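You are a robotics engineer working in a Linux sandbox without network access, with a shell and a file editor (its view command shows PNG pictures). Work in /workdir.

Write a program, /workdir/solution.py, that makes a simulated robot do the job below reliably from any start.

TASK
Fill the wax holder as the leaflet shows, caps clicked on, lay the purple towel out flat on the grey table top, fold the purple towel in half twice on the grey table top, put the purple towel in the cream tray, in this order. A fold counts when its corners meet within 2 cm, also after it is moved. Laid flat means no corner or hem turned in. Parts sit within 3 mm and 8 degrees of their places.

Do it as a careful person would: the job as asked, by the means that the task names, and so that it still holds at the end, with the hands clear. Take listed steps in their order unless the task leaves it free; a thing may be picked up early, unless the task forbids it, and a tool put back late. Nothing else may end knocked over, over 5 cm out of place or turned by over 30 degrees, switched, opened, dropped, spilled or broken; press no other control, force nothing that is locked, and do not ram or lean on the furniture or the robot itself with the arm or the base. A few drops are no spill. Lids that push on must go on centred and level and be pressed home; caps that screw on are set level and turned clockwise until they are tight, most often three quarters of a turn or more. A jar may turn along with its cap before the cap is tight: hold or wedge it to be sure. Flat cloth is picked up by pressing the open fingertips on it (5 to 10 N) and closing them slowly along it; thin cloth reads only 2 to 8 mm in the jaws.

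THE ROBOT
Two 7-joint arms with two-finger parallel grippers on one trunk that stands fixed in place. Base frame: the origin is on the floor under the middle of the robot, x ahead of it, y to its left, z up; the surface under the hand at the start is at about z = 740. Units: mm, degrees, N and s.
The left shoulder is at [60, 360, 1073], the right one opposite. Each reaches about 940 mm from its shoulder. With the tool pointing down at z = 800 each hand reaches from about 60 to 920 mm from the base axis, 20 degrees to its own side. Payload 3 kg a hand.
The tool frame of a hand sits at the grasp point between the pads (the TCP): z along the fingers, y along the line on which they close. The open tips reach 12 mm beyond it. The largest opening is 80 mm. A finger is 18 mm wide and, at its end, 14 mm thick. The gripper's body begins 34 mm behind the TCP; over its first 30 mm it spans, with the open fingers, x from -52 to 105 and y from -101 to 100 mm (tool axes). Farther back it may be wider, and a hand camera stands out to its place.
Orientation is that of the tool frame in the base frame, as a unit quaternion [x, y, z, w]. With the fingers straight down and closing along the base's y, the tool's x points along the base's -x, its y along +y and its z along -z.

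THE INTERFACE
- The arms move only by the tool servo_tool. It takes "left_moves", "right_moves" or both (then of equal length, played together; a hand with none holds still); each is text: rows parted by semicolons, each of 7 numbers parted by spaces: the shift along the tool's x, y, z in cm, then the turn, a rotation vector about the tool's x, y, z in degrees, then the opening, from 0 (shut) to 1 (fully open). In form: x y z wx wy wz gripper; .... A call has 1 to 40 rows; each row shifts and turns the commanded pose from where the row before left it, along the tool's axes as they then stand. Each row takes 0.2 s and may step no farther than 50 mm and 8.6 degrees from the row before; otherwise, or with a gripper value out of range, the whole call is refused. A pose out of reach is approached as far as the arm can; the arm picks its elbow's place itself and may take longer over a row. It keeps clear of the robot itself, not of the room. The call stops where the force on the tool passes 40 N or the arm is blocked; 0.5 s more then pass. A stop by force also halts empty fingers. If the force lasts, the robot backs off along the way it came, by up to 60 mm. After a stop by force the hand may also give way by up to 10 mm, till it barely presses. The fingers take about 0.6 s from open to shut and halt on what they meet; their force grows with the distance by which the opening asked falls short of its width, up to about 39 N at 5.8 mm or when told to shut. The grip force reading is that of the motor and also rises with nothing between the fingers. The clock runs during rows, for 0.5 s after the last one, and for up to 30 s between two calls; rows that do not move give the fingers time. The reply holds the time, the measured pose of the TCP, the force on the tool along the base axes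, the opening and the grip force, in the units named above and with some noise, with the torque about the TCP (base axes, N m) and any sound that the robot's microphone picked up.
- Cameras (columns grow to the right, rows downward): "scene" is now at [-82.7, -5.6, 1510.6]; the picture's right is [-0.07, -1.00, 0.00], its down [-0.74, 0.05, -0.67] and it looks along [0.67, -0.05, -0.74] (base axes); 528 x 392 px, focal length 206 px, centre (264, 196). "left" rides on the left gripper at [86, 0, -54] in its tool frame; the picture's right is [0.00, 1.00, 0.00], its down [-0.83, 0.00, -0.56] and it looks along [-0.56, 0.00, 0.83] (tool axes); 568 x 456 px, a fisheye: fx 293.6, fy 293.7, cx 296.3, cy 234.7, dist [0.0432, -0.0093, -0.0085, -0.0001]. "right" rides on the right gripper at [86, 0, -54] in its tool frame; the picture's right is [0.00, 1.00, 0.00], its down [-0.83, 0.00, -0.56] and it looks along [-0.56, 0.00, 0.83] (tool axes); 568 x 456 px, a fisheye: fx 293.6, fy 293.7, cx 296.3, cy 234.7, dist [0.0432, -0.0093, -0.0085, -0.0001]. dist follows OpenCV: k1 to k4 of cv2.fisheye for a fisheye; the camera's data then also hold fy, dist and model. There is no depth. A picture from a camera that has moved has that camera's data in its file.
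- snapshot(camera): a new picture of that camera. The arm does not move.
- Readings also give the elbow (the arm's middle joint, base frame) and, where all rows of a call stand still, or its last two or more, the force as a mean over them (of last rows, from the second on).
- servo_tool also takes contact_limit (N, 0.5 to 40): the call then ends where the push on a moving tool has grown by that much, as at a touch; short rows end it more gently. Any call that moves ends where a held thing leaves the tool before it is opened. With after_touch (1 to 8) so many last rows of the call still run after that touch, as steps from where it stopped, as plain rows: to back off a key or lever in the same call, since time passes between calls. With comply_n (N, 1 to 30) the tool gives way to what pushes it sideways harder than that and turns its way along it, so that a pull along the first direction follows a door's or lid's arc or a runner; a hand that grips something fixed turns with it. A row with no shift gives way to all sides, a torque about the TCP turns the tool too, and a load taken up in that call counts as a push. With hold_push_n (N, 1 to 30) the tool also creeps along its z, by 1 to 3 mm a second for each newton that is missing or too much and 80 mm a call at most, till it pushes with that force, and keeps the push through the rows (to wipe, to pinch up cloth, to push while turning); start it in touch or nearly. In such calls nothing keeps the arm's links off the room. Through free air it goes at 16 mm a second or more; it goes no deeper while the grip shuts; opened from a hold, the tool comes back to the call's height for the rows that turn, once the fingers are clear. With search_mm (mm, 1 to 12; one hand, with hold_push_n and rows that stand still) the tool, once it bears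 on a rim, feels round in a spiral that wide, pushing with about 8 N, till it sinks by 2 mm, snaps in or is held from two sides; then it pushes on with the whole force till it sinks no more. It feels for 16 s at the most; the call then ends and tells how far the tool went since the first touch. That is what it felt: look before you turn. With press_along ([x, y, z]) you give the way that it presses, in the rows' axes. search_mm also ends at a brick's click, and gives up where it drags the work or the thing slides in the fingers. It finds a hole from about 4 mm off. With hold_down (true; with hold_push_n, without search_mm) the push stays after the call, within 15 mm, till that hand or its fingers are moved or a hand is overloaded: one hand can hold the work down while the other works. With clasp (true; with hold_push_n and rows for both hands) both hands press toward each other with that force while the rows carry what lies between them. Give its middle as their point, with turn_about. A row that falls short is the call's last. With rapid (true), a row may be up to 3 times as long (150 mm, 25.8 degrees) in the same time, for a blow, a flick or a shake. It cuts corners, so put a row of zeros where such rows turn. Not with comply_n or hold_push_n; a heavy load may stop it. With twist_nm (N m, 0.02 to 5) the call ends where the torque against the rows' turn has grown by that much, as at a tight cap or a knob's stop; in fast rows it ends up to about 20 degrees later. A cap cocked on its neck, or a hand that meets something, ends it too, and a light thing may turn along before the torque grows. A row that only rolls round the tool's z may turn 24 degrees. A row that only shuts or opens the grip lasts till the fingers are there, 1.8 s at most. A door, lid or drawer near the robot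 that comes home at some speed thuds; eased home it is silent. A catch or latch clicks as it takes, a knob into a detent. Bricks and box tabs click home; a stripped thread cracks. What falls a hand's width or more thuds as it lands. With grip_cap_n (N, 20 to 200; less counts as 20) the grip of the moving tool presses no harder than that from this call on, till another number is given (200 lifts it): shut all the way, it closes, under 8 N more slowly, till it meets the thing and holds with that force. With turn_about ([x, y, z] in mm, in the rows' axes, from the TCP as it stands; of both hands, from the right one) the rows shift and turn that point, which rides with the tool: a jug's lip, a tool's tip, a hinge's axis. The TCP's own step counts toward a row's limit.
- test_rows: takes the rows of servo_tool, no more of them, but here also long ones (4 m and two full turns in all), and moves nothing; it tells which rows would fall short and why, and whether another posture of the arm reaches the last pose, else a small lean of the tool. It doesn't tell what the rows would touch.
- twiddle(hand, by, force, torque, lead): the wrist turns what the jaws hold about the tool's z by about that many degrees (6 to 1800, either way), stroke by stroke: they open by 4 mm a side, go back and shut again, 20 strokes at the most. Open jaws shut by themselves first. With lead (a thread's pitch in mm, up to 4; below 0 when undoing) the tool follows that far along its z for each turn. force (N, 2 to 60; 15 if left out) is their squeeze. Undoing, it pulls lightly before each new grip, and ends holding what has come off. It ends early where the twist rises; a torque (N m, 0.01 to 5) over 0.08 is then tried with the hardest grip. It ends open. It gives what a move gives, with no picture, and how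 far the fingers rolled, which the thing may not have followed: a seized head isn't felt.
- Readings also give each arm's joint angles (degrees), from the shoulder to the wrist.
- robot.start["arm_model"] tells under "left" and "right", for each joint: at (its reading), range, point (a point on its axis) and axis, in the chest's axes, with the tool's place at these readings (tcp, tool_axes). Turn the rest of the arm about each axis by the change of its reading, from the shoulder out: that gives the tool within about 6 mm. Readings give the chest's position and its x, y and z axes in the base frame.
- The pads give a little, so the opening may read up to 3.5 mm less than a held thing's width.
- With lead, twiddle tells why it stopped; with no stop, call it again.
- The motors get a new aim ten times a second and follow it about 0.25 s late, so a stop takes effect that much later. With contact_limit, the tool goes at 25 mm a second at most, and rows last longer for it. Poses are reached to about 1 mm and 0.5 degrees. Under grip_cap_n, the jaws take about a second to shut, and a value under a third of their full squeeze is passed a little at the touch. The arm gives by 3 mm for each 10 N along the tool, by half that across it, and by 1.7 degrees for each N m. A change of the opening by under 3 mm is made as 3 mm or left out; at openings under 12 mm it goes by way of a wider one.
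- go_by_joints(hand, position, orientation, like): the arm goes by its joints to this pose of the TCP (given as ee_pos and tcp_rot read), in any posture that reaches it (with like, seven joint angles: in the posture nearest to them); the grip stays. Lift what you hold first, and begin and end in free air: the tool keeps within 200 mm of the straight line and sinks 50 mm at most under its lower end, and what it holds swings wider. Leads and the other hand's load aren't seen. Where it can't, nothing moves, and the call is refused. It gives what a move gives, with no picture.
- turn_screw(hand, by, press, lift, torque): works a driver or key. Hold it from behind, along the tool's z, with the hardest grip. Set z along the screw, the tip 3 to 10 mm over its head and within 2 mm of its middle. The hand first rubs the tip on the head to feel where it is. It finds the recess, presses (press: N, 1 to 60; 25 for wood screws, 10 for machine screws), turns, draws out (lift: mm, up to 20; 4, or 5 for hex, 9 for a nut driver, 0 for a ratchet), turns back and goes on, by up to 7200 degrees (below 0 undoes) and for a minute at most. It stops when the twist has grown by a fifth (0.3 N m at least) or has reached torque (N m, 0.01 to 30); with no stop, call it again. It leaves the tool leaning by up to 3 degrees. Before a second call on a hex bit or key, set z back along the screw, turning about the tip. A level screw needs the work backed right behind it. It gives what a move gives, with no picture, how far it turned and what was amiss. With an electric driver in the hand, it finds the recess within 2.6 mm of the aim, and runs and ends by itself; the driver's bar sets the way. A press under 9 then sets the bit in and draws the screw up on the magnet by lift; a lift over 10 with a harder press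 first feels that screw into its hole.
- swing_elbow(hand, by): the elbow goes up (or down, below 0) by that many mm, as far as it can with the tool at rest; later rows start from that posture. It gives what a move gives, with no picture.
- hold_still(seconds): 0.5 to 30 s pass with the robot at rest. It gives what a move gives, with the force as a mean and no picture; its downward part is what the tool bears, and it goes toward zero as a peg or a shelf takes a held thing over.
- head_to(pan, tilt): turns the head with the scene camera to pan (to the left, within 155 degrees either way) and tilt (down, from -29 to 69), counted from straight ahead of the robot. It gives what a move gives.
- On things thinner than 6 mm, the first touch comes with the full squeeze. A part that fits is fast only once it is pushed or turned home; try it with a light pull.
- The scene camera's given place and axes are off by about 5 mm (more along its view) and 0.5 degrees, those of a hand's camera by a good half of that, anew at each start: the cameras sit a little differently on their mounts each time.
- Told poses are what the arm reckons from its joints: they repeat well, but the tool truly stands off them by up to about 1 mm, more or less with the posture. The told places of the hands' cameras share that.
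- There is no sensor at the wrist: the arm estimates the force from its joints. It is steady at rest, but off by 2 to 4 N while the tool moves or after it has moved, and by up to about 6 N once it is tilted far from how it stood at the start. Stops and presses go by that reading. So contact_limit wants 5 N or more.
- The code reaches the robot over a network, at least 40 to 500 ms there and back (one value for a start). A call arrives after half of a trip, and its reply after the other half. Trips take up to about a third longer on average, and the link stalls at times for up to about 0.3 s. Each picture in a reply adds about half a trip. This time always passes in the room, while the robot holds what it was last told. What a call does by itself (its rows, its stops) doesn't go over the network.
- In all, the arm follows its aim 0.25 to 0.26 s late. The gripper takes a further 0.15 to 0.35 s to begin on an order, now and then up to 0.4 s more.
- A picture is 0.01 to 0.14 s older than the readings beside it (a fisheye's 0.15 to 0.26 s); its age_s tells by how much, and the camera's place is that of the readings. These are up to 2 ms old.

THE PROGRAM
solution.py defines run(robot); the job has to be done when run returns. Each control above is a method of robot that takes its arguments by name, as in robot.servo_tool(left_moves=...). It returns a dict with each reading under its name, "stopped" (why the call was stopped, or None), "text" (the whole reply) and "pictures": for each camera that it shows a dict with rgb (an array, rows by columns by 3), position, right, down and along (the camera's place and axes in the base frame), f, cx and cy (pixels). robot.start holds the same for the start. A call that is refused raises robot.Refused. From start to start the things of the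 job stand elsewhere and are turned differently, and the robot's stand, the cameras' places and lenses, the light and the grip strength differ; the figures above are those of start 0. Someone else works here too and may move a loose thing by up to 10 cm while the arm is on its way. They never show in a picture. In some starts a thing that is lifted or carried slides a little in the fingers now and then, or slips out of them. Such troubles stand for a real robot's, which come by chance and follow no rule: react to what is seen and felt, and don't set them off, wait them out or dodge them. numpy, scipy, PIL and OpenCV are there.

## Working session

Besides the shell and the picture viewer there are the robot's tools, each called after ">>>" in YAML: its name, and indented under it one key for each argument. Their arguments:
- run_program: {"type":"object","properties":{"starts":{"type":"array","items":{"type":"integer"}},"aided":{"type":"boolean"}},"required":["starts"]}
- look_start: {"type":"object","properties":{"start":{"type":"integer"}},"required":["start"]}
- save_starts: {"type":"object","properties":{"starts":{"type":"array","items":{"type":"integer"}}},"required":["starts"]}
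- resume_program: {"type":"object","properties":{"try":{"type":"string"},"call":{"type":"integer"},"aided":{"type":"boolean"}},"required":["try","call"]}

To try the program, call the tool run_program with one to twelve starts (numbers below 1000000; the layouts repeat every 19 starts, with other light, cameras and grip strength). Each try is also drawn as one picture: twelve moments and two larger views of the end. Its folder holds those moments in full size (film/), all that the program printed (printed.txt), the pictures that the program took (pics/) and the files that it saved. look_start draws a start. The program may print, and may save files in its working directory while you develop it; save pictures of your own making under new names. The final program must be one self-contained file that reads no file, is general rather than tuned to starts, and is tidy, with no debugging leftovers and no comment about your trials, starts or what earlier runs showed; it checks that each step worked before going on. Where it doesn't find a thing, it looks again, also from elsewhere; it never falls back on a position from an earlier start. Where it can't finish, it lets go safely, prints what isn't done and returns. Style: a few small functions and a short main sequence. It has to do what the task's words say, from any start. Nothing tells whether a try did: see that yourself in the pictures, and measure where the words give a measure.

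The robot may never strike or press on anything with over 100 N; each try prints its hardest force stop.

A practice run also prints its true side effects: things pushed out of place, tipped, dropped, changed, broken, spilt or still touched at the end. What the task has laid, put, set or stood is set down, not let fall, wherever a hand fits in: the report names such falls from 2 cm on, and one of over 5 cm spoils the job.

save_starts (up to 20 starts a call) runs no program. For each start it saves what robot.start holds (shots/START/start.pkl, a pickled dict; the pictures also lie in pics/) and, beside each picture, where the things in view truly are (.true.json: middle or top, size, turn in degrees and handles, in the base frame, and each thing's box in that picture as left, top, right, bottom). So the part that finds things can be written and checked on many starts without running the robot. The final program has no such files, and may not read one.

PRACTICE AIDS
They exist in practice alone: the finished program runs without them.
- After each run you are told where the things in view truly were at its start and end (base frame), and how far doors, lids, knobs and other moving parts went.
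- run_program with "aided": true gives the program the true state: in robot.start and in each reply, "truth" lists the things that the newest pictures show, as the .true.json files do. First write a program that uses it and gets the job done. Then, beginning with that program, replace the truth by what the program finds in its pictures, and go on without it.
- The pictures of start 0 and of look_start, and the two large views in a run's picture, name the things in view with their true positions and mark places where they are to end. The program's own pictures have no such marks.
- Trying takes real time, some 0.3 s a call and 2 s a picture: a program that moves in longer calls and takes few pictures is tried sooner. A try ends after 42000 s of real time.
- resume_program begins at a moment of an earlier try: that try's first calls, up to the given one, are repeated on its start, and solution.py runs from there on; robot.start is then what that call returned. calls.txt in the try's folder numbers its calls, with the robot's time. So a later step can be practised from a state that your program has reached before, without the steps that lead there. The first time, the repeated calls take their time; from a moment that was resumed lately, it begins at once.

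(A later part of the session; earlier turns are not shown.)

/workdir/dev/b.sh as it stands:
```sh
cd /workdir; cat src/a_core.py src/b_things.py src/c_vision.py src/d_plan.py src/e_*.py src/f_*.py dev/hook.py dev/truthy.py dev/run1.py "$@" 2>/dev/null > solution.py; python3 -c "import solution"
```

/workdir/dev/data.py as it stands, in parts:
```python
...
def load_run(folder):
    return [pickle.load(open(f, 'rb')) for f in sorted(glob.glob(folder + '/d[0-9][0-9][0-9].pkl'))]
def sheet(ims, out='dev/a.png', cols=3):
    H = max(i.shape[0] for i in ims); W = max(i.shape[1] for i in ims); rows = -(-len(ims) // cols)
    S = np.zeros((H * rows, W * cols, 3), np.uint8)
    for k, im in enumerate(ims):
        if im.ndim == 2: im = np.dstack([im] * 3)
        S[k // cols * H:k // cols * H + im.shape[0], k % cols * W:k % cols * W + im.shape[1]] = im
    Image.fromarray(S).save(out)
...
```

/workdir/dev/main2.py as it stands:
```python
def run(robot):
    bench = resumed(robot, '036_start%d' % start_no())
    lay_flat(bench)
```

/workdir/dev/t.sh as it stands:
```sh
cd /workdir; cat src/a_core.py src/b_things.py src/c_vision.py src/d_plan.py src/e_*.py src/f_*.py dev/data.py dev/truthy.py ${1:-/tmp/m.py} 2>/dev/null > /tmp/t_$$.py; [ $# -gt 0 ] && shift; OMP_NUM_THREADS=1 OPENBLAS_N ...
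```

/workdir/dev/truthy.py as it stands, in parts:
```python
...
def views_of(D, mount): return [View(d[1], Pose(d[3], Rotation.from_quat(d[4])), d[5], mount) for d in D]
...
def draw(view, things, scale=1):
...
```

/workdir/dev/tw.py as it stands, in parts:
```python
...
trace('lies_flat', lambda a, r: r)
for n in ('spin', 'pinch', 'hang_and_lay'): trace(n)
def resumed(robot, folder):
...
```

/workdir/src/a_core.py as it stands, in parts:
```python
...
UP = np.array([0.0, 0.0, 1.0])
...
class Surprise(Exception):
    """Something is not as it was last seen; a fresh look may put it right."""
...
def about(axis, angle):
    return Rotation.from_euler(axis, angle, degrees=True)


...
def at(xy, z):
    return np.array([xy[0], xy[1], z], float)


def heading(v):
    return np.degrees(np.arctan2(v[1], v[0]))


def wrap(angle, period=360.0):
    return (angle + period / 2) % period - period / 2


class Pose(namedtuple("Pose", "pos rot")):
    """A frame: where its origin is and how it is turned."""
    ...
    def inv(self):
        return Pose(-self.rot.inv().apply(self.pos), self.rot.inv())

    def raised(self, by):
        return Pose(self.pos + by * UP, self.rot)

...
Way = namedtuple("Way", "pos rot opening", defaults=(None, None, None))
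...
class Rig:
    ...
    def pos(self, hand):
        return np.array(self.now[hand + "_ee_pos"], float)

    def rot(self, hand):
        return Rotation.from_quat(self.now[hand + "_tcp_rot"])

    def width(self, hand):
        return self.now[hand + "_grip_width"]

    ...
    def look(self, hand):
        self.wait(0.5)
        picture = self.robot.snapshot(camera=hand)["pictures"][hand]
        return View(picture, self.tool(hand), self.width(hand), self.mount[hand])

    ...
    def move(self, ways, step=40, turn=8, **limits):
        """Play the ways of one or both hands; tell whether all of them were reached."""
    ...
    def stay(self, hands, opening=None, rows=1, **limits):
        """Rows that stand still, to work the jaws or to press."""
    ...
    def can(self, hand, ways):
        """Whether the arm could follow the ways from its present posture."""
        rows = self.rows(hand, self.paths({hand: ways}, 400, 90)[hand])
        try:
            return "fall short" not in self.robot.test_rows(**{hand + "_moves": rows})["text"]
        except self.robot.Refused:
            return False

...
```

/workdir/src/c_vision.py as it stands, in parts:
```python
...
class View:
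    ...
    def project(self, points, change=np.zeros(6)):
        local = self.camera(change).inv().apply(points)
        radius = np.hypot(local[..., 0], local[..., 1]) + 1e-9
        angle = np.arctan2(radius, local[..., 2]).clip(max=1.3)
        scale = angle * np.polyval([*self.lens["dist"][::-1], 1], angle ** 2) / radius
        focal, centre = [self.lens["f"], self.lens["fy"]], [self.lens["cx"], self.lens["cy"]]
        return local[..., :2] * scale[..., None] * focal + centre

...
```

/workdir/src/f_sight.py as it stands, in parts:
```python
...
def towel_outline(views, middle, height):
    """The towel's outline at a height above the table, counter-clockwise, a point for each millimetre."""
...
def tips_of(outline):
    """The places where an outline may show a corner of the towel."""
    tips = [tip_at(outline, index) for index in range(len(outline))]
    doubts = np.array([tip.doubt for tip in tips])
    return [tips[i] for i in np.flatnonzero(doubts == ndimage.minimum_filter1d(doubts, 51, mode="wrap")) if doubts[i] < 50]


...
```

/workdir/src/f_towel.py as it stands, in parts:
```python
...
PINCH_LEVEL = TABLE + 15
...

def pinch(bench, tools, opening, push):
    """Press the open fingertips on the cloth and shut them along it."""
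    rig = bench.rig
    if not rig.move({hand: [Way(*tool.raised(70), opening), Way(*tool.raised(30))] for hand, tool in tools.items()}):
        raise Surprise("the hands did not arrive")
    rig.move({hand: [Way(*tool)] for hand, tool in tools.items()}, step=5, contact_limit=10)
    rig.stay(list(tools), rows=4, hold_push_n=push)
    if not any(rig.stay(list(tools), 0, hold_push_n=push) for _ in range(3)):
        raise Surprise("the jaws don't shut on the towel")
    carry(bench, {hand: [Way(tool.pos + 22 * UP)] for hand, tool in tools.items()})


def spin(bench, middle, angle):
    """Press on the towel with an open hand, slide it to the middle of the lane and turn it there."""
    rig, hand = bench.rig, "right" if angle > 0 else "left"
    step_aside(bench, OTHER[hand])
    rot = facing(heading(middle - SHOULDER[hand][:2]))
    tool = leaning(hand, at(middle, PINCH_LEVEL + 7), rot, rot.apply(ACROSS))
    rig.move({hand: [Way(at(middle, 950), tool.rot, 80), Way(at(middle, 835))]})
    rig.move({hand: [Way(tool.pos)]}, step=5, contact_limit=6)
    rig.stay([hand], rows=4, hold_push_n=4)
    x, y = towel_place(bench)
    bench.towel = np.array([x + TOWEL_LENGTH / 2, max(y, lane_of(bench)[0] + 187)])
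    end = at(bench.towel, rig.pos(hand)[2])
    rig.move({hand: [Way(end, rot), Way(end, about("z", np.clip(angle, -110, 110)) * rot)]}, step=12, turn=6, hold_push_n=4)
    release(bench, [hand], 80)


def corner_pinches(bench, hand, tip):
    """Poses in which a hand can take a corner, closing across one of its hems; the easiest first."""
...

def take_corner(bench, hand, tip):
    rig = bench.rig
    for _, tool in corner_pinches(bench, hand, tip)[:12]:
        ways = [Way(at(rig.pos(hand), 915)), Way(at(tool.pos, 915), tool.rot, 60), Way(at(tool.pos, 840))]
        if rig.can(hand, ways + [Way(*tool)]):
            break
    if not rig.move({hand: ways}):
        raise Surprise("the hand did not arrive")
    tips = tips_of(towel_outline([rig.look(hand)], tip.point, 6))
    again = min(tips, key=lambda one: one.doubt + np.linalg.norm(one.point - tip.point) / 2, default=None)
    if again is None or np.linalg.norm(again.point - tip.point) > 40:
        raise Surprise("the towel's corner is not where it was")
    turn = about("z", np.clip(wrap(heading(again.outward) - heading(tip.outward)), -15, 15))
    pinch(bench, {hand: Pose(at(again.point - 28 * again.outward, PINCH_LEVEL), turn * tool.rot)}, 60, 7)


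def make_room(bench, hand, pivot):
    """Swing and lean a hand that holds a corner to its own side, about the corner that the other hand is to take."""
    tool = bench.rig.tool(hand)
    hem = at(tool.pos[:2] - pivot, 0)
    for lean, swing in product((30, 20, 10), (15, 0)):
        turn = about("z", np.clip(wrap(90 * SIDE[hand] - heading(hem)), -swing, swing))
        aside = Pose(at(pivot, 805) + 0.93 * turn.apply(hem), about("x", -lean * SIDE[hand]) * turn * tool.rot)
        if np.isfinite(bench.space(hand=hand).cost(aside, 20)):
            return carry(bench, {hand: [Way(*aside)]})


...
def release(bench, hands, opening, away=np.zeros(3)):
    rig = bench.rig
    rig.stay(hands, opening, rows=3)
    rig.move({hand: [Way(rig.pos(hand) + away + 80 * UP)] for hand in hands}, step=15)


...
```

```bash
cd /workdir && cat dev/run1.py dev/truthy.py dev/data.py; cat runs/042_start147/printed.txt
```

```text
def trace(name, show=lambda a, r: ''):
    f = globals()[name]
    def g(*a, **k):
        t0 = time.time()
        try: r = f(*a, **k)
        except Exception as e: LOG('%s RAISED %r' % (name, e)); raise
        LOG('%s %.1fs %s' % (name, time.time() - t0, show(a, r))); return r
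    globals()[name] = g
SPY = []
def LOG(s): SPY[0].log.write('   # ' + s + '\n'); SPY[0].log.flush()
def ps(p): return 'None' if p is None else '%s y%.0f t%.0f' % (r1(p.pos), heading(p.rot.apply([1, 0, 0])), p.tilt())
_fit = fit
def fit(views, kind, pose, *a, **k):
    r = _fit(views, kind, pose, *a, **k)
    if (len(views) == 1 and k.get('frame') is None) or k.get('calibrate'): LOG('fit %s -> %s d%s sc %.2f n%d' % (kind.name, ps(r.pose), r1(r.pose.pos - pose.pos), r.score, r.seen))
    return r
trace('search', lambda a, r: '%s %s sc %.2f' % (a[1].name, ps(r.pose), r.score))
trace('choose_grip', lambda a, r: '%s c%.0f %s side %d' % (a[1].kind.name, r.cost, ps(r.tool), r.side))
trace('pick_up'); trace('put_down'); trace('lower_in'); trace('on_its_seat', lambda a, r: r); trace('best_hand', lambda a, r: r); trace('press_cap_home'); trace('press', lambda a, r: r)
_ns = note_sliding
def note_sliding(bench, view):
    h = bench.hold; _ns(bench, view)
    if bench.hold is not h: d = bench.hold.pose.pos - h.pose.pos; print('SLID', h.part.kind.name, r1(d), r1((bench.hold.pose.rot * h.pose.rot.inv()).as_rotvec(degrees=True))); LOG('SLID')
_look = Rig.look
def look(self, hand):
    v = _look(self, hand); SPY[0].k = getattr(SPY[0], 'k', 0) + 1
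    pickle.dump((hand, v.lens, SPY[0].truth, v.tool.pos, v.tool.rot.as_quat(), self.width(hand), self.mount[hand].copy()), open('d%03d.pkl' % SPY[0].k, 'wb')); LOG('look d%03d' % SPY[0].k)
    return v
Rig.look = look

trace('slide_of', lambda a, r: r1(r))
trace('calibrated', lambda a, r: r1(a[0][0].mount))
NAMES = {YELLOW: 'yellow wax cartridge', PINK: 'pink wax cartridge', TALC: 'blue talc shaker', OIL: 'green oil bottle', TALC_CAP: 'talc cap', CAP: 'cartridge cap', HOLDER: 'wooden holder', LEAFLET: 'waxing leaflet', TRAY: 'cream tray'}
def tpose(t): return standing(t['centre'][0], t['centre'][1], t['yaw'] + (90 if t['name'] in ('waxing leaflet', 'cream tray') else 0), t['foot_top_z'][0])
def leaflet_pts(t): return tpose(t).apply(LEAFLET.skin)
def views_of(D, mount): return [View(d[1], Pose(d[3], Rotation.from_quat(d[4])), d[5], mount) for d in D]
def truths(D):
    T = {}
    for d in D:
        for t in d[2]:
            if 'size' in t and 'centre' in t: T[t['name'], tuple(np.round(np.array(t['centre']) / 10))] = t
    return list(T.values())
def draw(view, things, scale=1):
    im = cv2.resize(view.rgb.clip(0, 255).astype(np.uint8), None, fx=scale, fy=scale, interpolation=cv2.INTER_CUBIC)
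    for kind, pose in things:
        for s in kind.solids:
            marks, out = outline_in(view, s, pose, things)
            for p, o in zip((view.project(pose.apply(marks)) + .5) * scale - .5, out):
                cv2.line(im, tuple(np.round(p).astype(int).tolist()), tuple(np.round(p + 2 * o).astype(int).tolist()), (255, 0, 0), 1)
    return im[::-1, ::-1]
import glob, pickle, json, sys
from PIL import Image
def load_run(folder):
    return [pickle.load(open(f, 'rb')) for f in sorted(glob.glob(folder + '/d[0-9][0-9][0-9].pkl'))]
def sheet(ims, out='dev/a.png', cols=3):
    H = max(i.shape[0] for i in ims); W = max(i.shape[1] for i in ims); rows = -(-len(ims) // cols)
    S = np.zeros((H * rows, W * cols, 3), np.uint8)
    for k, im in enumerate(ims):
        if im.ndim == 2: im = np.dstack([im] * 3)
        S[k // cols * H:k // cols * H + im.shape[0], k % cols * W:k % cols * W + im.shape[1]] = im
    Image.fromarray(S).save(out)
def layout(s):
    T = []
    for f in glob.glob('shots/%d/pics/*.true.json' % s) + glob.glob('shots/%d/*.true.json' % s):
        j = json.load(open(f)); T += j if isinstance(j, list) else j.get('things', j.get('truth', []))
    out = {}
    for t in T:
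        if 'centre' in t and 'size' in t: out[t['name'], tuple(np.round(np.array(t['centre']) / 10))] = t
    return list(out.values())
OVER d004 seen [[558,-3],[658,-115],[771,-72],[791,66]] sides [150,121,140,243] area 0.239 own [[611,-94,743],[719,-42,744],[796,65,756],[555,-4,745]] open 0.26
Traceback (most recent call last):
  File "solution.py", line 1481, in run
    lay_flat(bench)
    ~~~~~~~~^^^^^^^
  File "solution.py", line 1371, in lay_flat
    take_corner(bench, hand, tip)
    ~~~~~~~~~~~^^^^^^^^^^^^^^^^^^
  File "solution.py", line 1314, in take_corner
    pinch(bench, {hand: Pose(at(again.point - 28 * again.outward, PINCH_LEVEL), turn * tool.rot)}, 60, 7)
    ~~~~~^^^^^^^^^^^^^^^^^^^^^^^^^^^^^^^^^^^^^^^^^^^^^^^^^^^^^^^^^^^^^^^^^^^^^^^^^^^^^^^^^^^^^^^^^^^^^^^^
  File "solution.py", line 1429, in g
    try: r = f(*a, **k)
             ~^^^^^^^^^
  File "solution.py", line 1255, in pinch
    carry(bench, {hand: [Way(tool.pos + 22 * UP)] for hand, tool in tools.items()})
    ~~~~~^^^^^^^^^^^^^^^^^^^^^^^^^^^^^^^^^^^^^^^^^^^^^^^^^^^^^^^^^^^^^^^^^^^^^^^^^^
  File "solution.py", line 1220, in carry
    raise Surprise("the towel slipped out")
<run_path>.Surprise: the towel slipped out
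```

View /workdir/runs/042_start147/film.png

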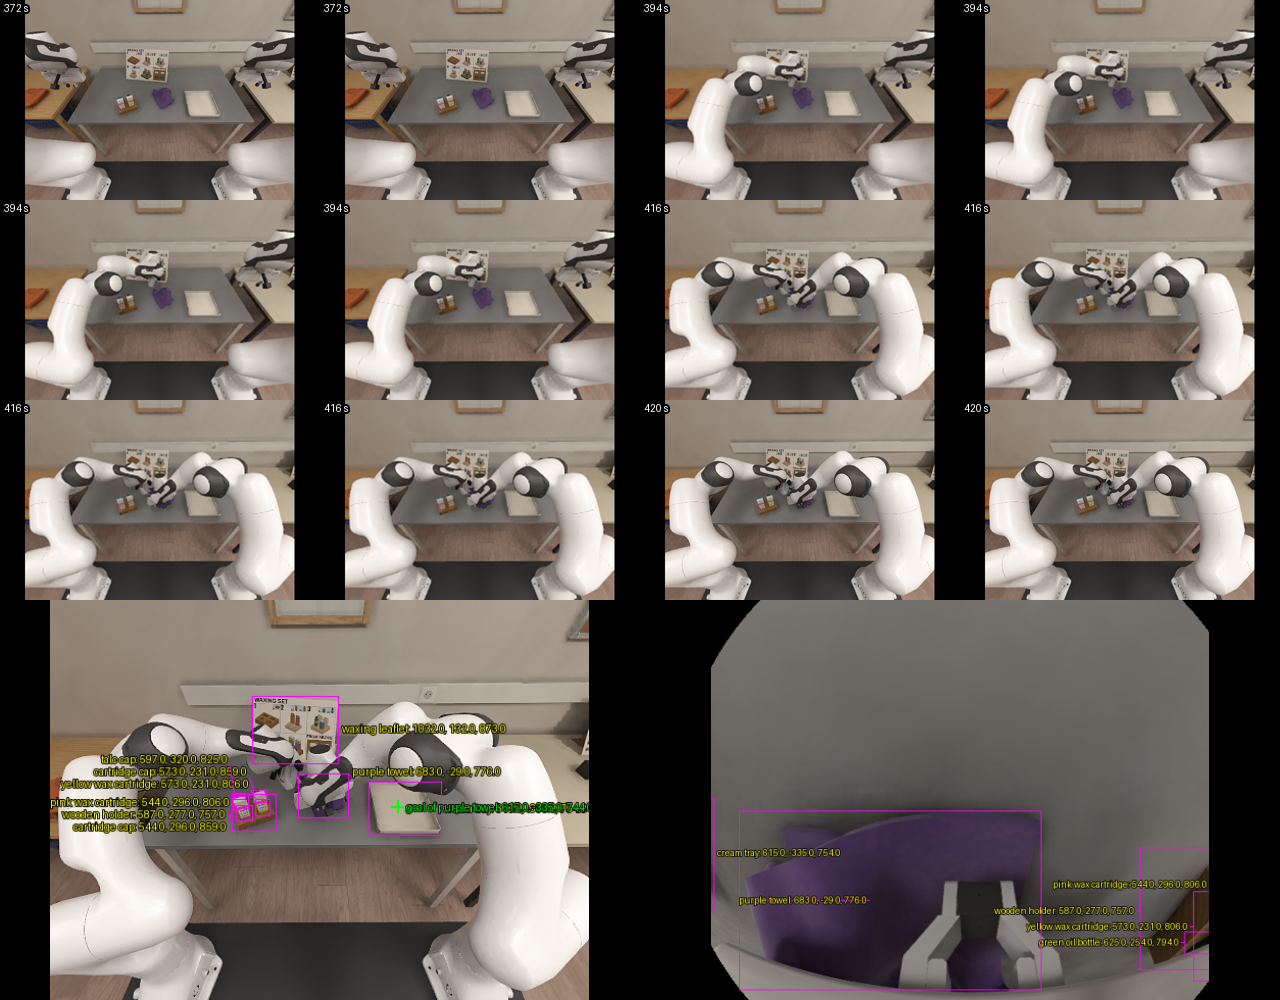

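```bash
cd /workdir && cat > /tmp/m.py <<'E'
D = load_run('runs/042_start147')
ims=[]
for d in D[3:]:
    v = views_of([d], d[6])[0]
    t=[t for t in d[2] if 'towel' in t['name']][0]
    im = draw(v, []).copy()[::-1,::-1].copy()
    for p in v.project(np.array(t['own_corners'],float)): cv2.circle(im, tuple(np.round(p).astype(int).tolist()), 4, (255,255,0), 1)
    print(t['own_corners'], t.keys())
    ims.append(im[::-1,::-1])
sheet(ims)
E
sh dev/t.sh
```

```text
[[611.0, -94.0, 743.0], [719.0, -42.0, 744.0], [796.0, 65.0, 756.0], [555.0, -4.0, 745.0]] dict_keys(['name', 'centre', 'corners', 'top_z', 'own_corners', 'lies_open'])
[[611.0, -94.0, 743.0], [719.0, -42.0, 744.0], [796.0, 65.0, 756.0], [555.0, -4.0, 745.0]] dict_keys(['name', 'centre', 'corners', 'top_z', 'own_corners', 'lies_open'])
[[611.0, -93.0, 743.0], [719.0, -42.0, 744.0], [736.0, 107.0, 800.0], [564.0, 15.0, 745.0]] dict_keys(['name', 'centre', 'corners', 'top_z', 'own_corners', 'lies_open'])
```

View /workdir/dev/a.png

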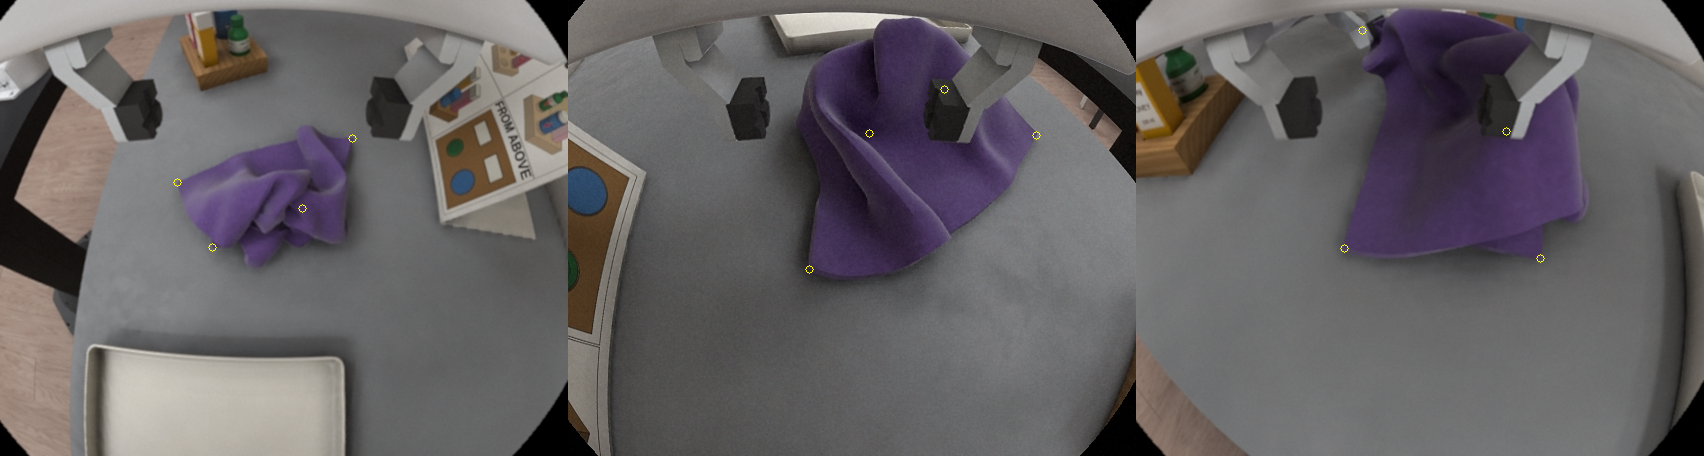

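```bash
cd /workdir && python3 - <<'E'
import re
s=open('src/f_towel.py').read()
old=s[s.index('def pinch('):s.index('def spin(')]
new='''def pinch(bench, tools, opening, push):
    """Press the open fingertips on the cloth and shut them along it; tell whether all hands hold it."""
    rig, hands = bench.rig, list(tools)
    if not rig.move({hand: [Way(*tool.raised(70), opening), Way(*tool.raised(30))] for hand, tool in tools.items()}):
        raise Surprise("the hands did not arrive")
    rig.move({hand: [Way(*tool)] for hand, tool in tools.items()}, step=5, contact_limit=10)
    for share in (0.75, 0.5, 0):
        rig.stay(hands, rows=4, hold_push_n=push)
        rig.stay(hands, share * opening, hold_push_n=push)
    rig.move({hand: [Way(tool.pos + 22 * UP)] for hand, tool in tools.items()}, step=10)
    rig.stay(hands, 0)
    if all(rig.width(hand) > 1 for hand in hands):
        return True
    release(bench, hands, opening)


'''
s=s.replace(old,new)
old=s[s.index('def take_corner('):s.index('def make_room(')]
new='''def take_corner(bench, hand, tip):
    """Pinch a corner; where that fails, try again with the hand turned another way."""
    rig, tried = bench.rig, []
    for _, tool in corner_pinches(bench, hand, tip)[:30]:
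        ways = [Way(at(rig.pos(hand), 915)), Way(at(tool.pos, 915), tool.rot, 60), Way(at(tool.pos, 840))]
        if any((rot.inv() * tool.rot).magnitude() < 0.4 for rot in tried) or not rig.can(hand, ways + [Way(*tool)]):
            continue
        if not rig.move({hand: ways}):
            raise Surprise("the hand did not arrive")
        tips = tips_of(towel_outline([rig.look(hand)], tip.point, 6))
        again = min(tips, key=lambda one: one.doubt + np.linalg.norm(one.point - tip.point) / 2, default=None)
        if again is None or np.linalg.norm(again.point - tip.point) > 45 or len(tried) > 2:
            break
        turn = about("z", np.clip(wrap(heading(again.outward) - heading(tip.outward)), -15, 15))
        if pinch(bench, {hand: Pose(at(again.point - 28 * again.outward, PINCH_LEVEL), turn * tool.rot)}, 60, 7):
            return
        tried.append(tool.rot)
    raise Surprise("the towel's corner can't be taken")


'''
s=s.replace(old,new)
open('src/f_towel.py','w').write(s)
E
sed -i "s/for n in ('spin', 'pinch', 'hang_and_lay'): trace(n)/for n in ('spin', 'pinch', 'hang_and_lay'): trace(n, lambda a, r: r)/" dev/tw.py
sh dev/b.sh dev/tw.py dev/main2.py
```

```text
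(no output)
```

>>> resume_program:
  try: "036_start147"
  call: 214
  aided: true

```text
start 147: the program crashed; ended at 654 s after 150 calls; force stops 0; side effects: none; picture: runs/043_start147/film.png
truly, at the start (base frame, mm): wooden holder middle [586.0, 277.0, 757.0], turned 114.0 degrees; yellow wax cartridge middle [762.0, 263.0, 800.0], turned -47.0 degrees; pink wax cartridge middle [824.0, 201.0, 800.0], turned -55.0 degrees; green oil bottle middle [738.0, 435.0, 788.0], turned -162.0 degrees; blue talc shaker middle [825.0, 86.0, 780.0], turned 164.0 degrees; cartridge cap middle [727.0, 370.0, 753.0], turned -108.0 degrees; cartridge cap middle [829.0, 363.0, 753.0], turned 154.0 degrees; talc cap middle [831.0, 450.0, 748.0], turned -161.0 degrees; purple towel middle [686.0, -42.0, 771.0], its own corners [[611.0, -94.0, 743.0], [719.0, -42.0, 744.0], [796.0, 65.0, 756.0], [555.0, -4.0, 745.0]], 26% lying open; grey table top top [810.0, 0.0, 740.0], turned -90.0 degrees; cream tray inside top [615.0, -335.0, 744.0], turned -90.0 degrees; cream tray middle [615.0, -335.0, 754.0], turned -90.0 degrees
truly, at the end (base frame, mm): wooden holder middle [587.0, 277.0, 757.0], turned 114.0 degrees; yellow wax cartridge middle [573.0, 231.0, 806.0], turned -66.0 degrees; pink wax cartridge middle [544.0, 296.0, 806.0], turned -66.0 degrees; cartridge cap middle [544.0, 296.0, 859.0], turned -66.0 degrees; talc cap middle [597.0, 320.0, 825.0], turned 122.0 degrees; purple towel middle [586.0, -29.0, 746.0], its own corners [[775.0, -171.0, 743.0], [771.0, 127.0, 743.0], [475.0, 108.0, 755.0], [468.0, -180.0, 764.0]], 79% lying open; grey table top top [810.0, 0.0, 740.0], turned -90.0 degrees; cream tray inside top [615.0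, -335.0, 744.0], turned -90.0 degrees; cream tray middle [615.0, -335.0, 754.0], turned -90.0 degrees
OVER d004 seen [[558,-4],[614,-93],[771,-73],[792,66]] sides [106,158,141,244] area 0.239 own [[611,-94,743],[719,-42,744],[796,65,756],[555,-4,745]] open 0.26
OVER d009 seen [[450,107],[437,-173],[843,-185],[852,110]] sides [281,407,294,402] area 0.971 own [[843,-187,743],[851,111,743],[449,109,743],[437,-174,743]] open 0.95
OVER d013 seen [[462,114],[475,-172],[834,-157],[820,136]] sides [287,360,294,359] area 0.867 own [[834,-159,743],[820,137,743],[514,119,755],[518,-178,758]] open 0.87
Traceback (most recent call last):
  File "solution.py", line 1489, in run
    lay_flat(bench)
    ~~~~~~~~^^^^^^^
  File "solution.py", line 1381, in lay_flat
    raise Failed("the towel does not lie flat")
<run_path>.Failed: the towel does not lie flat
```

```bash
cd /workdir && cut -c1-250 runs/043_start147/log.txt | sed -n 18,110p; cat > /tmp/m.py <<'E'
D = load_run(sys.argv[1])
ims=[]
for k in sys.argv[2:]:
    d=D[int(k)-1]
    v = views_of([d], d[6])[0]
    t=[t for t in d[2] if 'towel' in t['name']]
    im = draw(v, []).copy()[::-1,::-1].copy()
    if t:
      for p in v.project(np.array(t[0]['own_corners'],float)): cv2.circle(im, tuple(np.round(p).astype(int).tolist()), 4, (255,255,0), 1)
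    im=im[::-1,::-1].copy(); cv2.putText(im,k+d[0][0],(5,450),0,0.6,(255,255,0),1)
    ims.append(im)
sheet(ims)
E
cp /tmp/m.py dev/show.py; sh dev/t.sh dev/show.py runs/043_start147 7 8 9 10 12 13
```

```text
11 servo_tool {} | r n17 [478.4,-519.0,1059.9] F[0.5,0.9,0.8] w80.0/0.0 j[-4,-17,-16,138,-5,58,-16] t389.7 []
12 go_by_joints {'hand': 'right', 'position': [478.4, -519.0, 1059.9], 'like': [0, 0, 0, 130, 0, 55, 0], 'orientation': [0.0009999990000015002, 0.9999990000015001, 0.0009999990000015002, 0.0]} t390.6 []
13 test_rows {} tNone ['every row is in reach']
14 servo_tool {} | l n9 [770.4,48.6,841.2] F[0.7,0.5,-0.2] w59.5/0.0 j[10,61,22,61,-22,62,-75] t393.3 []
15 hold_still {'seconds': 0.5} t394.6 []
16 snapshot {'camera': 'left'} tNone 
   # look d005
17 servo_tool {} | l n2 [768.1,47.7,785.1] F[1.0,0.5,-1.0] w59.5/0.1 j[11,67,22,58,-23,59,-78] t396.3 []
18 servo_tool {'contact_limit': 10} | l n7 [769.1,49.2,757.8] F[-0.7,1.2,4.8] w59.8/0.5 j[12,70,21,56,-24,58,-78] t398.4 []
19 servo_tool {'hold_push_n': 7} | l n4 [768.9,49.1,757.5] F[0.3,1.9,5.9] w59.6/0.1 j[12,70,21,56,-24,58,-78] t399.9 []
20 servo_tool {'hold_push_n': 7} | l n1 [768.2,49.5,757.0] F[-2.2,2.1,6.4] w45.1/0.9 j[12,70,21,56,-23,58,-78] t401.4 []
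21 servo_tool {'hold_push_n': 7} | l n4 [768.4,49.3,756.9] F[-2.1,2.1,7.2] w45.1/1.1 j[12,70,21,56,-23,58,-78] t402.9 []
22 servo_tool {'hold_push_n': 7} | l n1 [769.3,48.9,756.8] F[0.6,0.9,6.3] w29.6/0.2 j[12,70,21,56,-23,58,-78] t404.9 []
23 servo_tool {'hold_push_n': 7} | l n4 [769.3,48.8,756.7] F[0.5,1.5,7.4] w29.6/0.3 j[12,70,21,56,-23,58,-78] t406.4 []
24 servo_tool {'hold_push_n': 7} | l n1 [769.1,48.5,756.9] F[-0.7,2.2,7.4] w7.6/29.3 j[12,70,21,56,-23,57,-78] t408.1 []
25 servo_tool {} | l n3 [767.4,48.2,772.6] F[0.8,0.1,-1.3] w7.3/28.5 j[12,68,21,58,-23,58,-78] t409.4 []
26 servo_tool {} | l n1 [767.5,48.3,772.6] F[0.8,0.1,-1.1] w7.3/29.1 j[12,68,21,58,-23,58,-78] t410.3 []
   # pinch 28.9s True
27 servo_tool {} | l n6 [733.3,93.7,806.3] F[1.7,-1.1,-1.4] w7.2/28.3 j[-15,58,40,90,-6,35,-84] t412.3 []
28 test_rows {} tNone ['every row is in reach']
29 servo_tool {} | r n19 [584.9,-12.5,840.4] F[0.3,0.5,2.4] w60.0/0.0 j[26,32,8,109,-7,38,11] t417.1 []
30 hold_still {'seconds': 0.5} t418.3 []
31 snapshot {'camera': 'right'} tNone 
   # look d006
32 servo_tool {} | r n2 [591.1,4.6,784.9] F[-1.0,0.4,-0.2] w60.0/0.0 j[29,41,6,104,-6,35,19] t420.0 []
33 servo_tool {'contact_limit': 10} | r n6 [592.3,5.1,762.1] F[-1.1,-0.2,3.3] w60.0/0.2 j[30,44,5,103,-7,34,19] t422.1 ["stopped in row 6 (right hand): the force on the tool changed by as much as was asked; the commanded pose now lies on the row's li
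34 servo_tool {'hold_push_n': 7} | r n4 [592.1,4.5,761.2] F[0.0,0.4,5.5] w59.9/0.1 j[30,44,5,103,-7,33,19] t423.5 []
35 servo_tool {'hold_push_n': 7} | r n1 [592.7,3.7,760.9] F[0.1,-1.9,6.3] w45.2/1.2 j[30,44,5,103,-7,33,19] t424.8 []
36 servo_tool {'hold_push_n': 7} | r n4 [592.7,3.4,760.7] F[0.5,-0.9,6.7] w45.0/0.8 j[30,44,5,103,-7,33,19] t426.3 []
37 servo_tool {'hold_push_n': 7} | r n1 [593.3,3.3,760.6] F[-0.2,-1.9,7.3] w30.5/1.8 j[29,44,5,103,-7,33,19] t427.6 []
38 servo_tool {'hold_push_n': 7} | r n4 [593.2,3.3,760.6] F[-0.2,-2.0,7.1] w30.5/1.6 j[29,44,5,103,-7,33,19] t429.1 []
39 servo_tool {'hold_push_n': 7} | r n1 [592.8,2.9,760.6] F[-0.2,-3.1,5.8] w0.0/21.9 j[30,44,5,103,-7,33,19] t430.5 []
40 servo_tool {} | r n2 [590.1,4.9,774.2] F[1.2,-0.1,-0.6] w0.0/21.1 j[29,42,5,104,-7,34,19] t431.6 []
41 servo_tool {} | r n1 [590.2,5.1,774.5] F[0.5,-0.1,-0.2] w0.0/22.0 j[29,42,5,104,-7,34,19] t432.4 []
42 servo_tool {} | r n3 [590.2,5.1,774.5] F[0.4,0.1,-0.2] w60.5/0.1 j[29,42,5,104,-7,34,19] t434.3 []
43 servo_tool {} | r n6 [590.1,4.3,853.7] F[1.4,-0.5,-1.6] w60.5/0.0 j[28,33,6,106,-6,42,18] t436.2 []
   # pinch 42.7s None
44 test_rows {} tNone ['right hand would fall short: row 2, 3, 4 (row 2: the arm would meet the other arm; short by 14.0 mm and 66.0 degrees; another posture of the arm reaches the last pose)']
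45 test_rows {} tNone ['right hand would fall short: row 2, 3, 4, 5 (row 2: the arm would meet the other arm; short by 5.0 mm and 24.0 degrees; another posture of the arm reaches the last pose)']
46 test_rows {} tNone ['right hand would fall short: row 2, 3, 4, 5 (row 2: the arm would meet the other arm; short by 5.0 mm and 25.0 degrees; another posture of the arm reaches the last pose)']
47 test_rows {} tNone ['every row is in reach']
48 servo_tool {} | r n17 [584.7,-11.8,840.7] F[1.1,-1.6,1.0] w60.5/0.1 j[26,33,4,109,28,41,71] t441.1 []
49 hold_still {'seconds': 0.5} t442.3 []
50 snapshot {'camera': 'right'} tNone 
   # look d007
51 servo_tool {} | r n3 [585.9,9.0,785.3] F[0.5,0.1,1.3] w60.5/0.1 j[28,40,5,107,32,32,77] t444.2 []
52 servo_tool {'contact_limit': 10} | r n7 [586.6,9.6,757.7] F[-0.9,-0.5,8.4] w60.1/0.0 j[28,44,6,105,33,30,76] t446.4 []
53 servo_tool {'hold_push_n': 7} | r n4 [586.7,9.6,757.8] F[-2.1,0.3,7.0] w60.2/0.0 j[28,44,6,105,33,30,76] t447.9 []
54 servo_tool {'hold_push_n': 7} | r n1 [586.7,9.5,757.8] F[-1.5,-1.5,6.7] w44.5/0.1 j[28,44,5,105,33,30,76] t450.0 []
55 servo_tool {'hold_push_n': 7} | r n4 [586.7,9.5,757.7] F[-1.3,-0.8,6.6] w44.5/0.0 j[28,44,6,105,33,30,76] t451.5 []
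56 servo_tool {'hold_push_n': 7} | r n1 [587.3,9.7,757.5] F[-1.8,-1.4,7.2] w30.0/0.2 j[28,44,6,105,33,30,76] t453.6 []
57 servo_tool {'hold_push_n': 7} | r n4 [587.3,9.7,757.6] F[-1.9,-1.4,7.2] w30.0/0.0 j[28,44,6,105,33,30,76] t455.2 []
58 servo_tool {'hold_push_n': 7} | r n1 [586.4,9.3,758.0] F[0.1,1.0,7.9] w4.9/30.9 j[28,44,6,106,33,30,75] t457.3 []
59 servo_tool {} | r n2 [585.1,9.1,774.0] F[-0.3,-1.6,-1.2] w4.6/30.8 j[28,42,5,106,32,32,77] t458.4 []
60 servo_tool {} | r n1 [585.2,9.1,774.0] F[-0.2,-1.5,-1.2] w4.6/30.8 j[28,42,5,106,32,32,77] t459.3 []
   # pinch 38.5s True
61 servo_tool {} | l n25 [617.8,73.0,1180.3] F[1.0,-13.2,-2.4] w7.2/28.5 j[-3,14,35,86,-8,82,-13] | r n25 [618.1,-135.8,1180.9] F[0.5,13.2,0.1] w4.9/31.0 j[18,7,4,94,0,79,-23] t465.1 []
62 servo_tool {'contact_limit': 5} | l n21 [617.6,71.2,1181.3] F[1.5,-6.6,-0.3] w6.1/24.5 j[-2,15,35,86,-8,82,-13] | r n21 [617.9,-134.7,1181.1] F[-0.3,7.3,0.2] w4.7/31.1 j[18,7,4,94,0,79,-23] t466.5 ["stopped in row 3 (right hand): the force on the 
63 servo_tool {} | l n40 [634.6,71.8,910.0] F[1.5,-7.0,0.2] w5.9/24.2 j[-1,31,31,105,-21,49,-4] | r n40 [632.6,-134.0,909.8] F[-0.2,7.4,2.4] w4.8/31.0 j[16,23,6,112,-4,45,-20] t475.3 []
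64 servo_tool {} | l n15 [472.8,71.7,765.0] F[1.3,-5.0,0.0] w5.9/24.1 j[7,31,24,133,-35,21,15] | r n15 [471.2,-132.0,765.5] F[0.7,4.7,2.0] w4.7/30.8 j[22,25,5,141,-8,14,-10] t479.0 []
65 servo_tool {} | l n3 [473.6,70.3,765.2] F[0.6,0.5,-0.3] w31.8/0.0 j[7,31,23,133,-35,21,16] | r n3 [472.2,-130.6,766.7] F[-0.1,-0.7,-0.7] w31.6/0.2 j[23,25,5,141,-8,14,-10] t481.5 []
66 servo_tool {} | l n6 [472.7,74.1,843.5] F[1.6,-0.2,-1.2] w31.8/0.0 j[-2,20,34,136,-23,29,6] | r n6 [470.2,-134.1,843.9] F[0.4,-0.1,-0.9] w31.6/0.0 j[19,12,9,144,-4,25,-13] t483.4 []
   # hang_and_lay 69.3s None
67 servo_tool {} | l n10 [650.7,78.5,999.6] F[0.6,0.2,0.4] w79.7/0.0 j[-4,31,39,93,-29,71,-47] | r n10 [650.6,-138.6,1001.1] F[-0.1,-0.2,0.6] w80.0/0.2 j[15,21,9,101,-14,64,-60] t486.1 []
68 hold_still {'seconds': 0.5} t487.3 []
69 snapshot {'camera': 'left'} tNone 
   # look d008
70 hold_still {'seconds': 0.5} t488.9 []
71 snapshot {'camera': 'right'} tNone 
   # look d009
   # OVER d009 seen [[450,107],[437,-173],[843,-185],[852,110]] sides [281,407,294,402] area 0.971 own [[843,-187,743],[851,111,743],[449,109,743],[437,-174,743]] open 0.95
   # lies_flat 0.0s False
   # choose_corners 2.2s [('left', '13', '[452,108]', '117'), ('right', '15', '[437,-173]', '-137')]
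72 servo_tool {} | r n17 [479.1,-520.1,1059.8] F[2.3,-0.2,1.0] w80.0/0.0 j[-9,-16,-11,138,-4,58,-18] t495.6 []
73 go_by_joints {'hand': 'right', 'position': [479.1, -520.1, 1059.8], 'like': [0, 0, 0, 130, 0, 55, 0], 'orientation': [0.0009999970000135001, 0.9999970000135001, 0.0019999940000270003, -0.0009999970000135001]} t496.5 []
74 test_rows {} tNone ['every row is in reach']
75 servo_tool {} | l n10 [463.2,84.2,839.8] F[1.8,1.3,-0.3] w59.8/0.1 j[-14,22,44,138,-32,30,-52] t499.6 []
76 hold_still {'seconds': 0.5} t500.8 []
77 snapshot {'camera': 'left'} tNone 
   # look d010
78 servo_tool {} | l n2 [465.6,83.7,785.5] F[1.8,1.0,0.8] w59.8/0.1 j[-6,30,34,135,-41,25,-42] t502.3 []
79 servo_tool {'contact_limit': 10} | l n7 [466.2,85.8,756.0] F[-1.0,0.4,4.7] w59.5/0.0 j[-2,34,29,134,-46,22,-39] t504.4 []
80 servo_tool {'hold_push_n': 7} | l n4 [466.1,85.5,755.6] F[-0.2,2.1,5.5] w59.6/0.0 j[-1,34,29,134,-46,22,-38] t505.9 []
81 servo_tool {'hold_push_n': 7} | l n1 [466.7,85.1,755.7] F[0.9,0.3,6.1] w44.8/0.7 j[-2,34,29,134,-46,22,-38] t507.2 []
82 servo_tool {'hold_push_n': 7} | l n4 [466.8,85.1,755.5] F[0.5,0.9,7.1] w44.8/0.3 j[-1,34,29,134,-46,22,-38] t508.7 []
83 servo_tool {'hold_push_n': 7} | l n1 [466.0,84.6,755.6] F[0.8,0.3,6.9] w29.8/0.0 j[-2,34,29,134,-46,22,-39] t510.6 []
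84 servo_tool {'hold_push_n': 7} | l n4 [466.0,84.6,755.6] F[0.7,0.5,6.9] w29.8/0.0 j[-2,34,29,134,-46,22,-39] t512.2 []
85 servo_tool {'hold_push_n': 7} | l n1 [467.0,84.7,755.7] F[3.1,-0.4,6.4] w6.2/17.7 j[-2,34,29,133,-46,22,-39] t514.1 []
86 servo_tool {} | l n3 [464.2,85.9,773.4] F[0.2,-0.1,-1.3] w6.1/18.7 j[-4,31,32,135,-43,24,-40] t515.4 []
87 servo_tool {} | l n1 [464.3,85.8,773.5] F[0.1,-0.1,-1.4] w6.1/18.2 j[-4,31,32,135,-43,24,-41] t516.3 []
   # pinch 26.9s True
88 servo_tool {} | l n5 [436.8,69.1,805.2] F[1.8,-0.2,-0.7] w5.5/31.2 j[-30,40,49,147,-37,-1,-52] t518.5 []
89 test_rows {} tNone ['every row is in reach']
```

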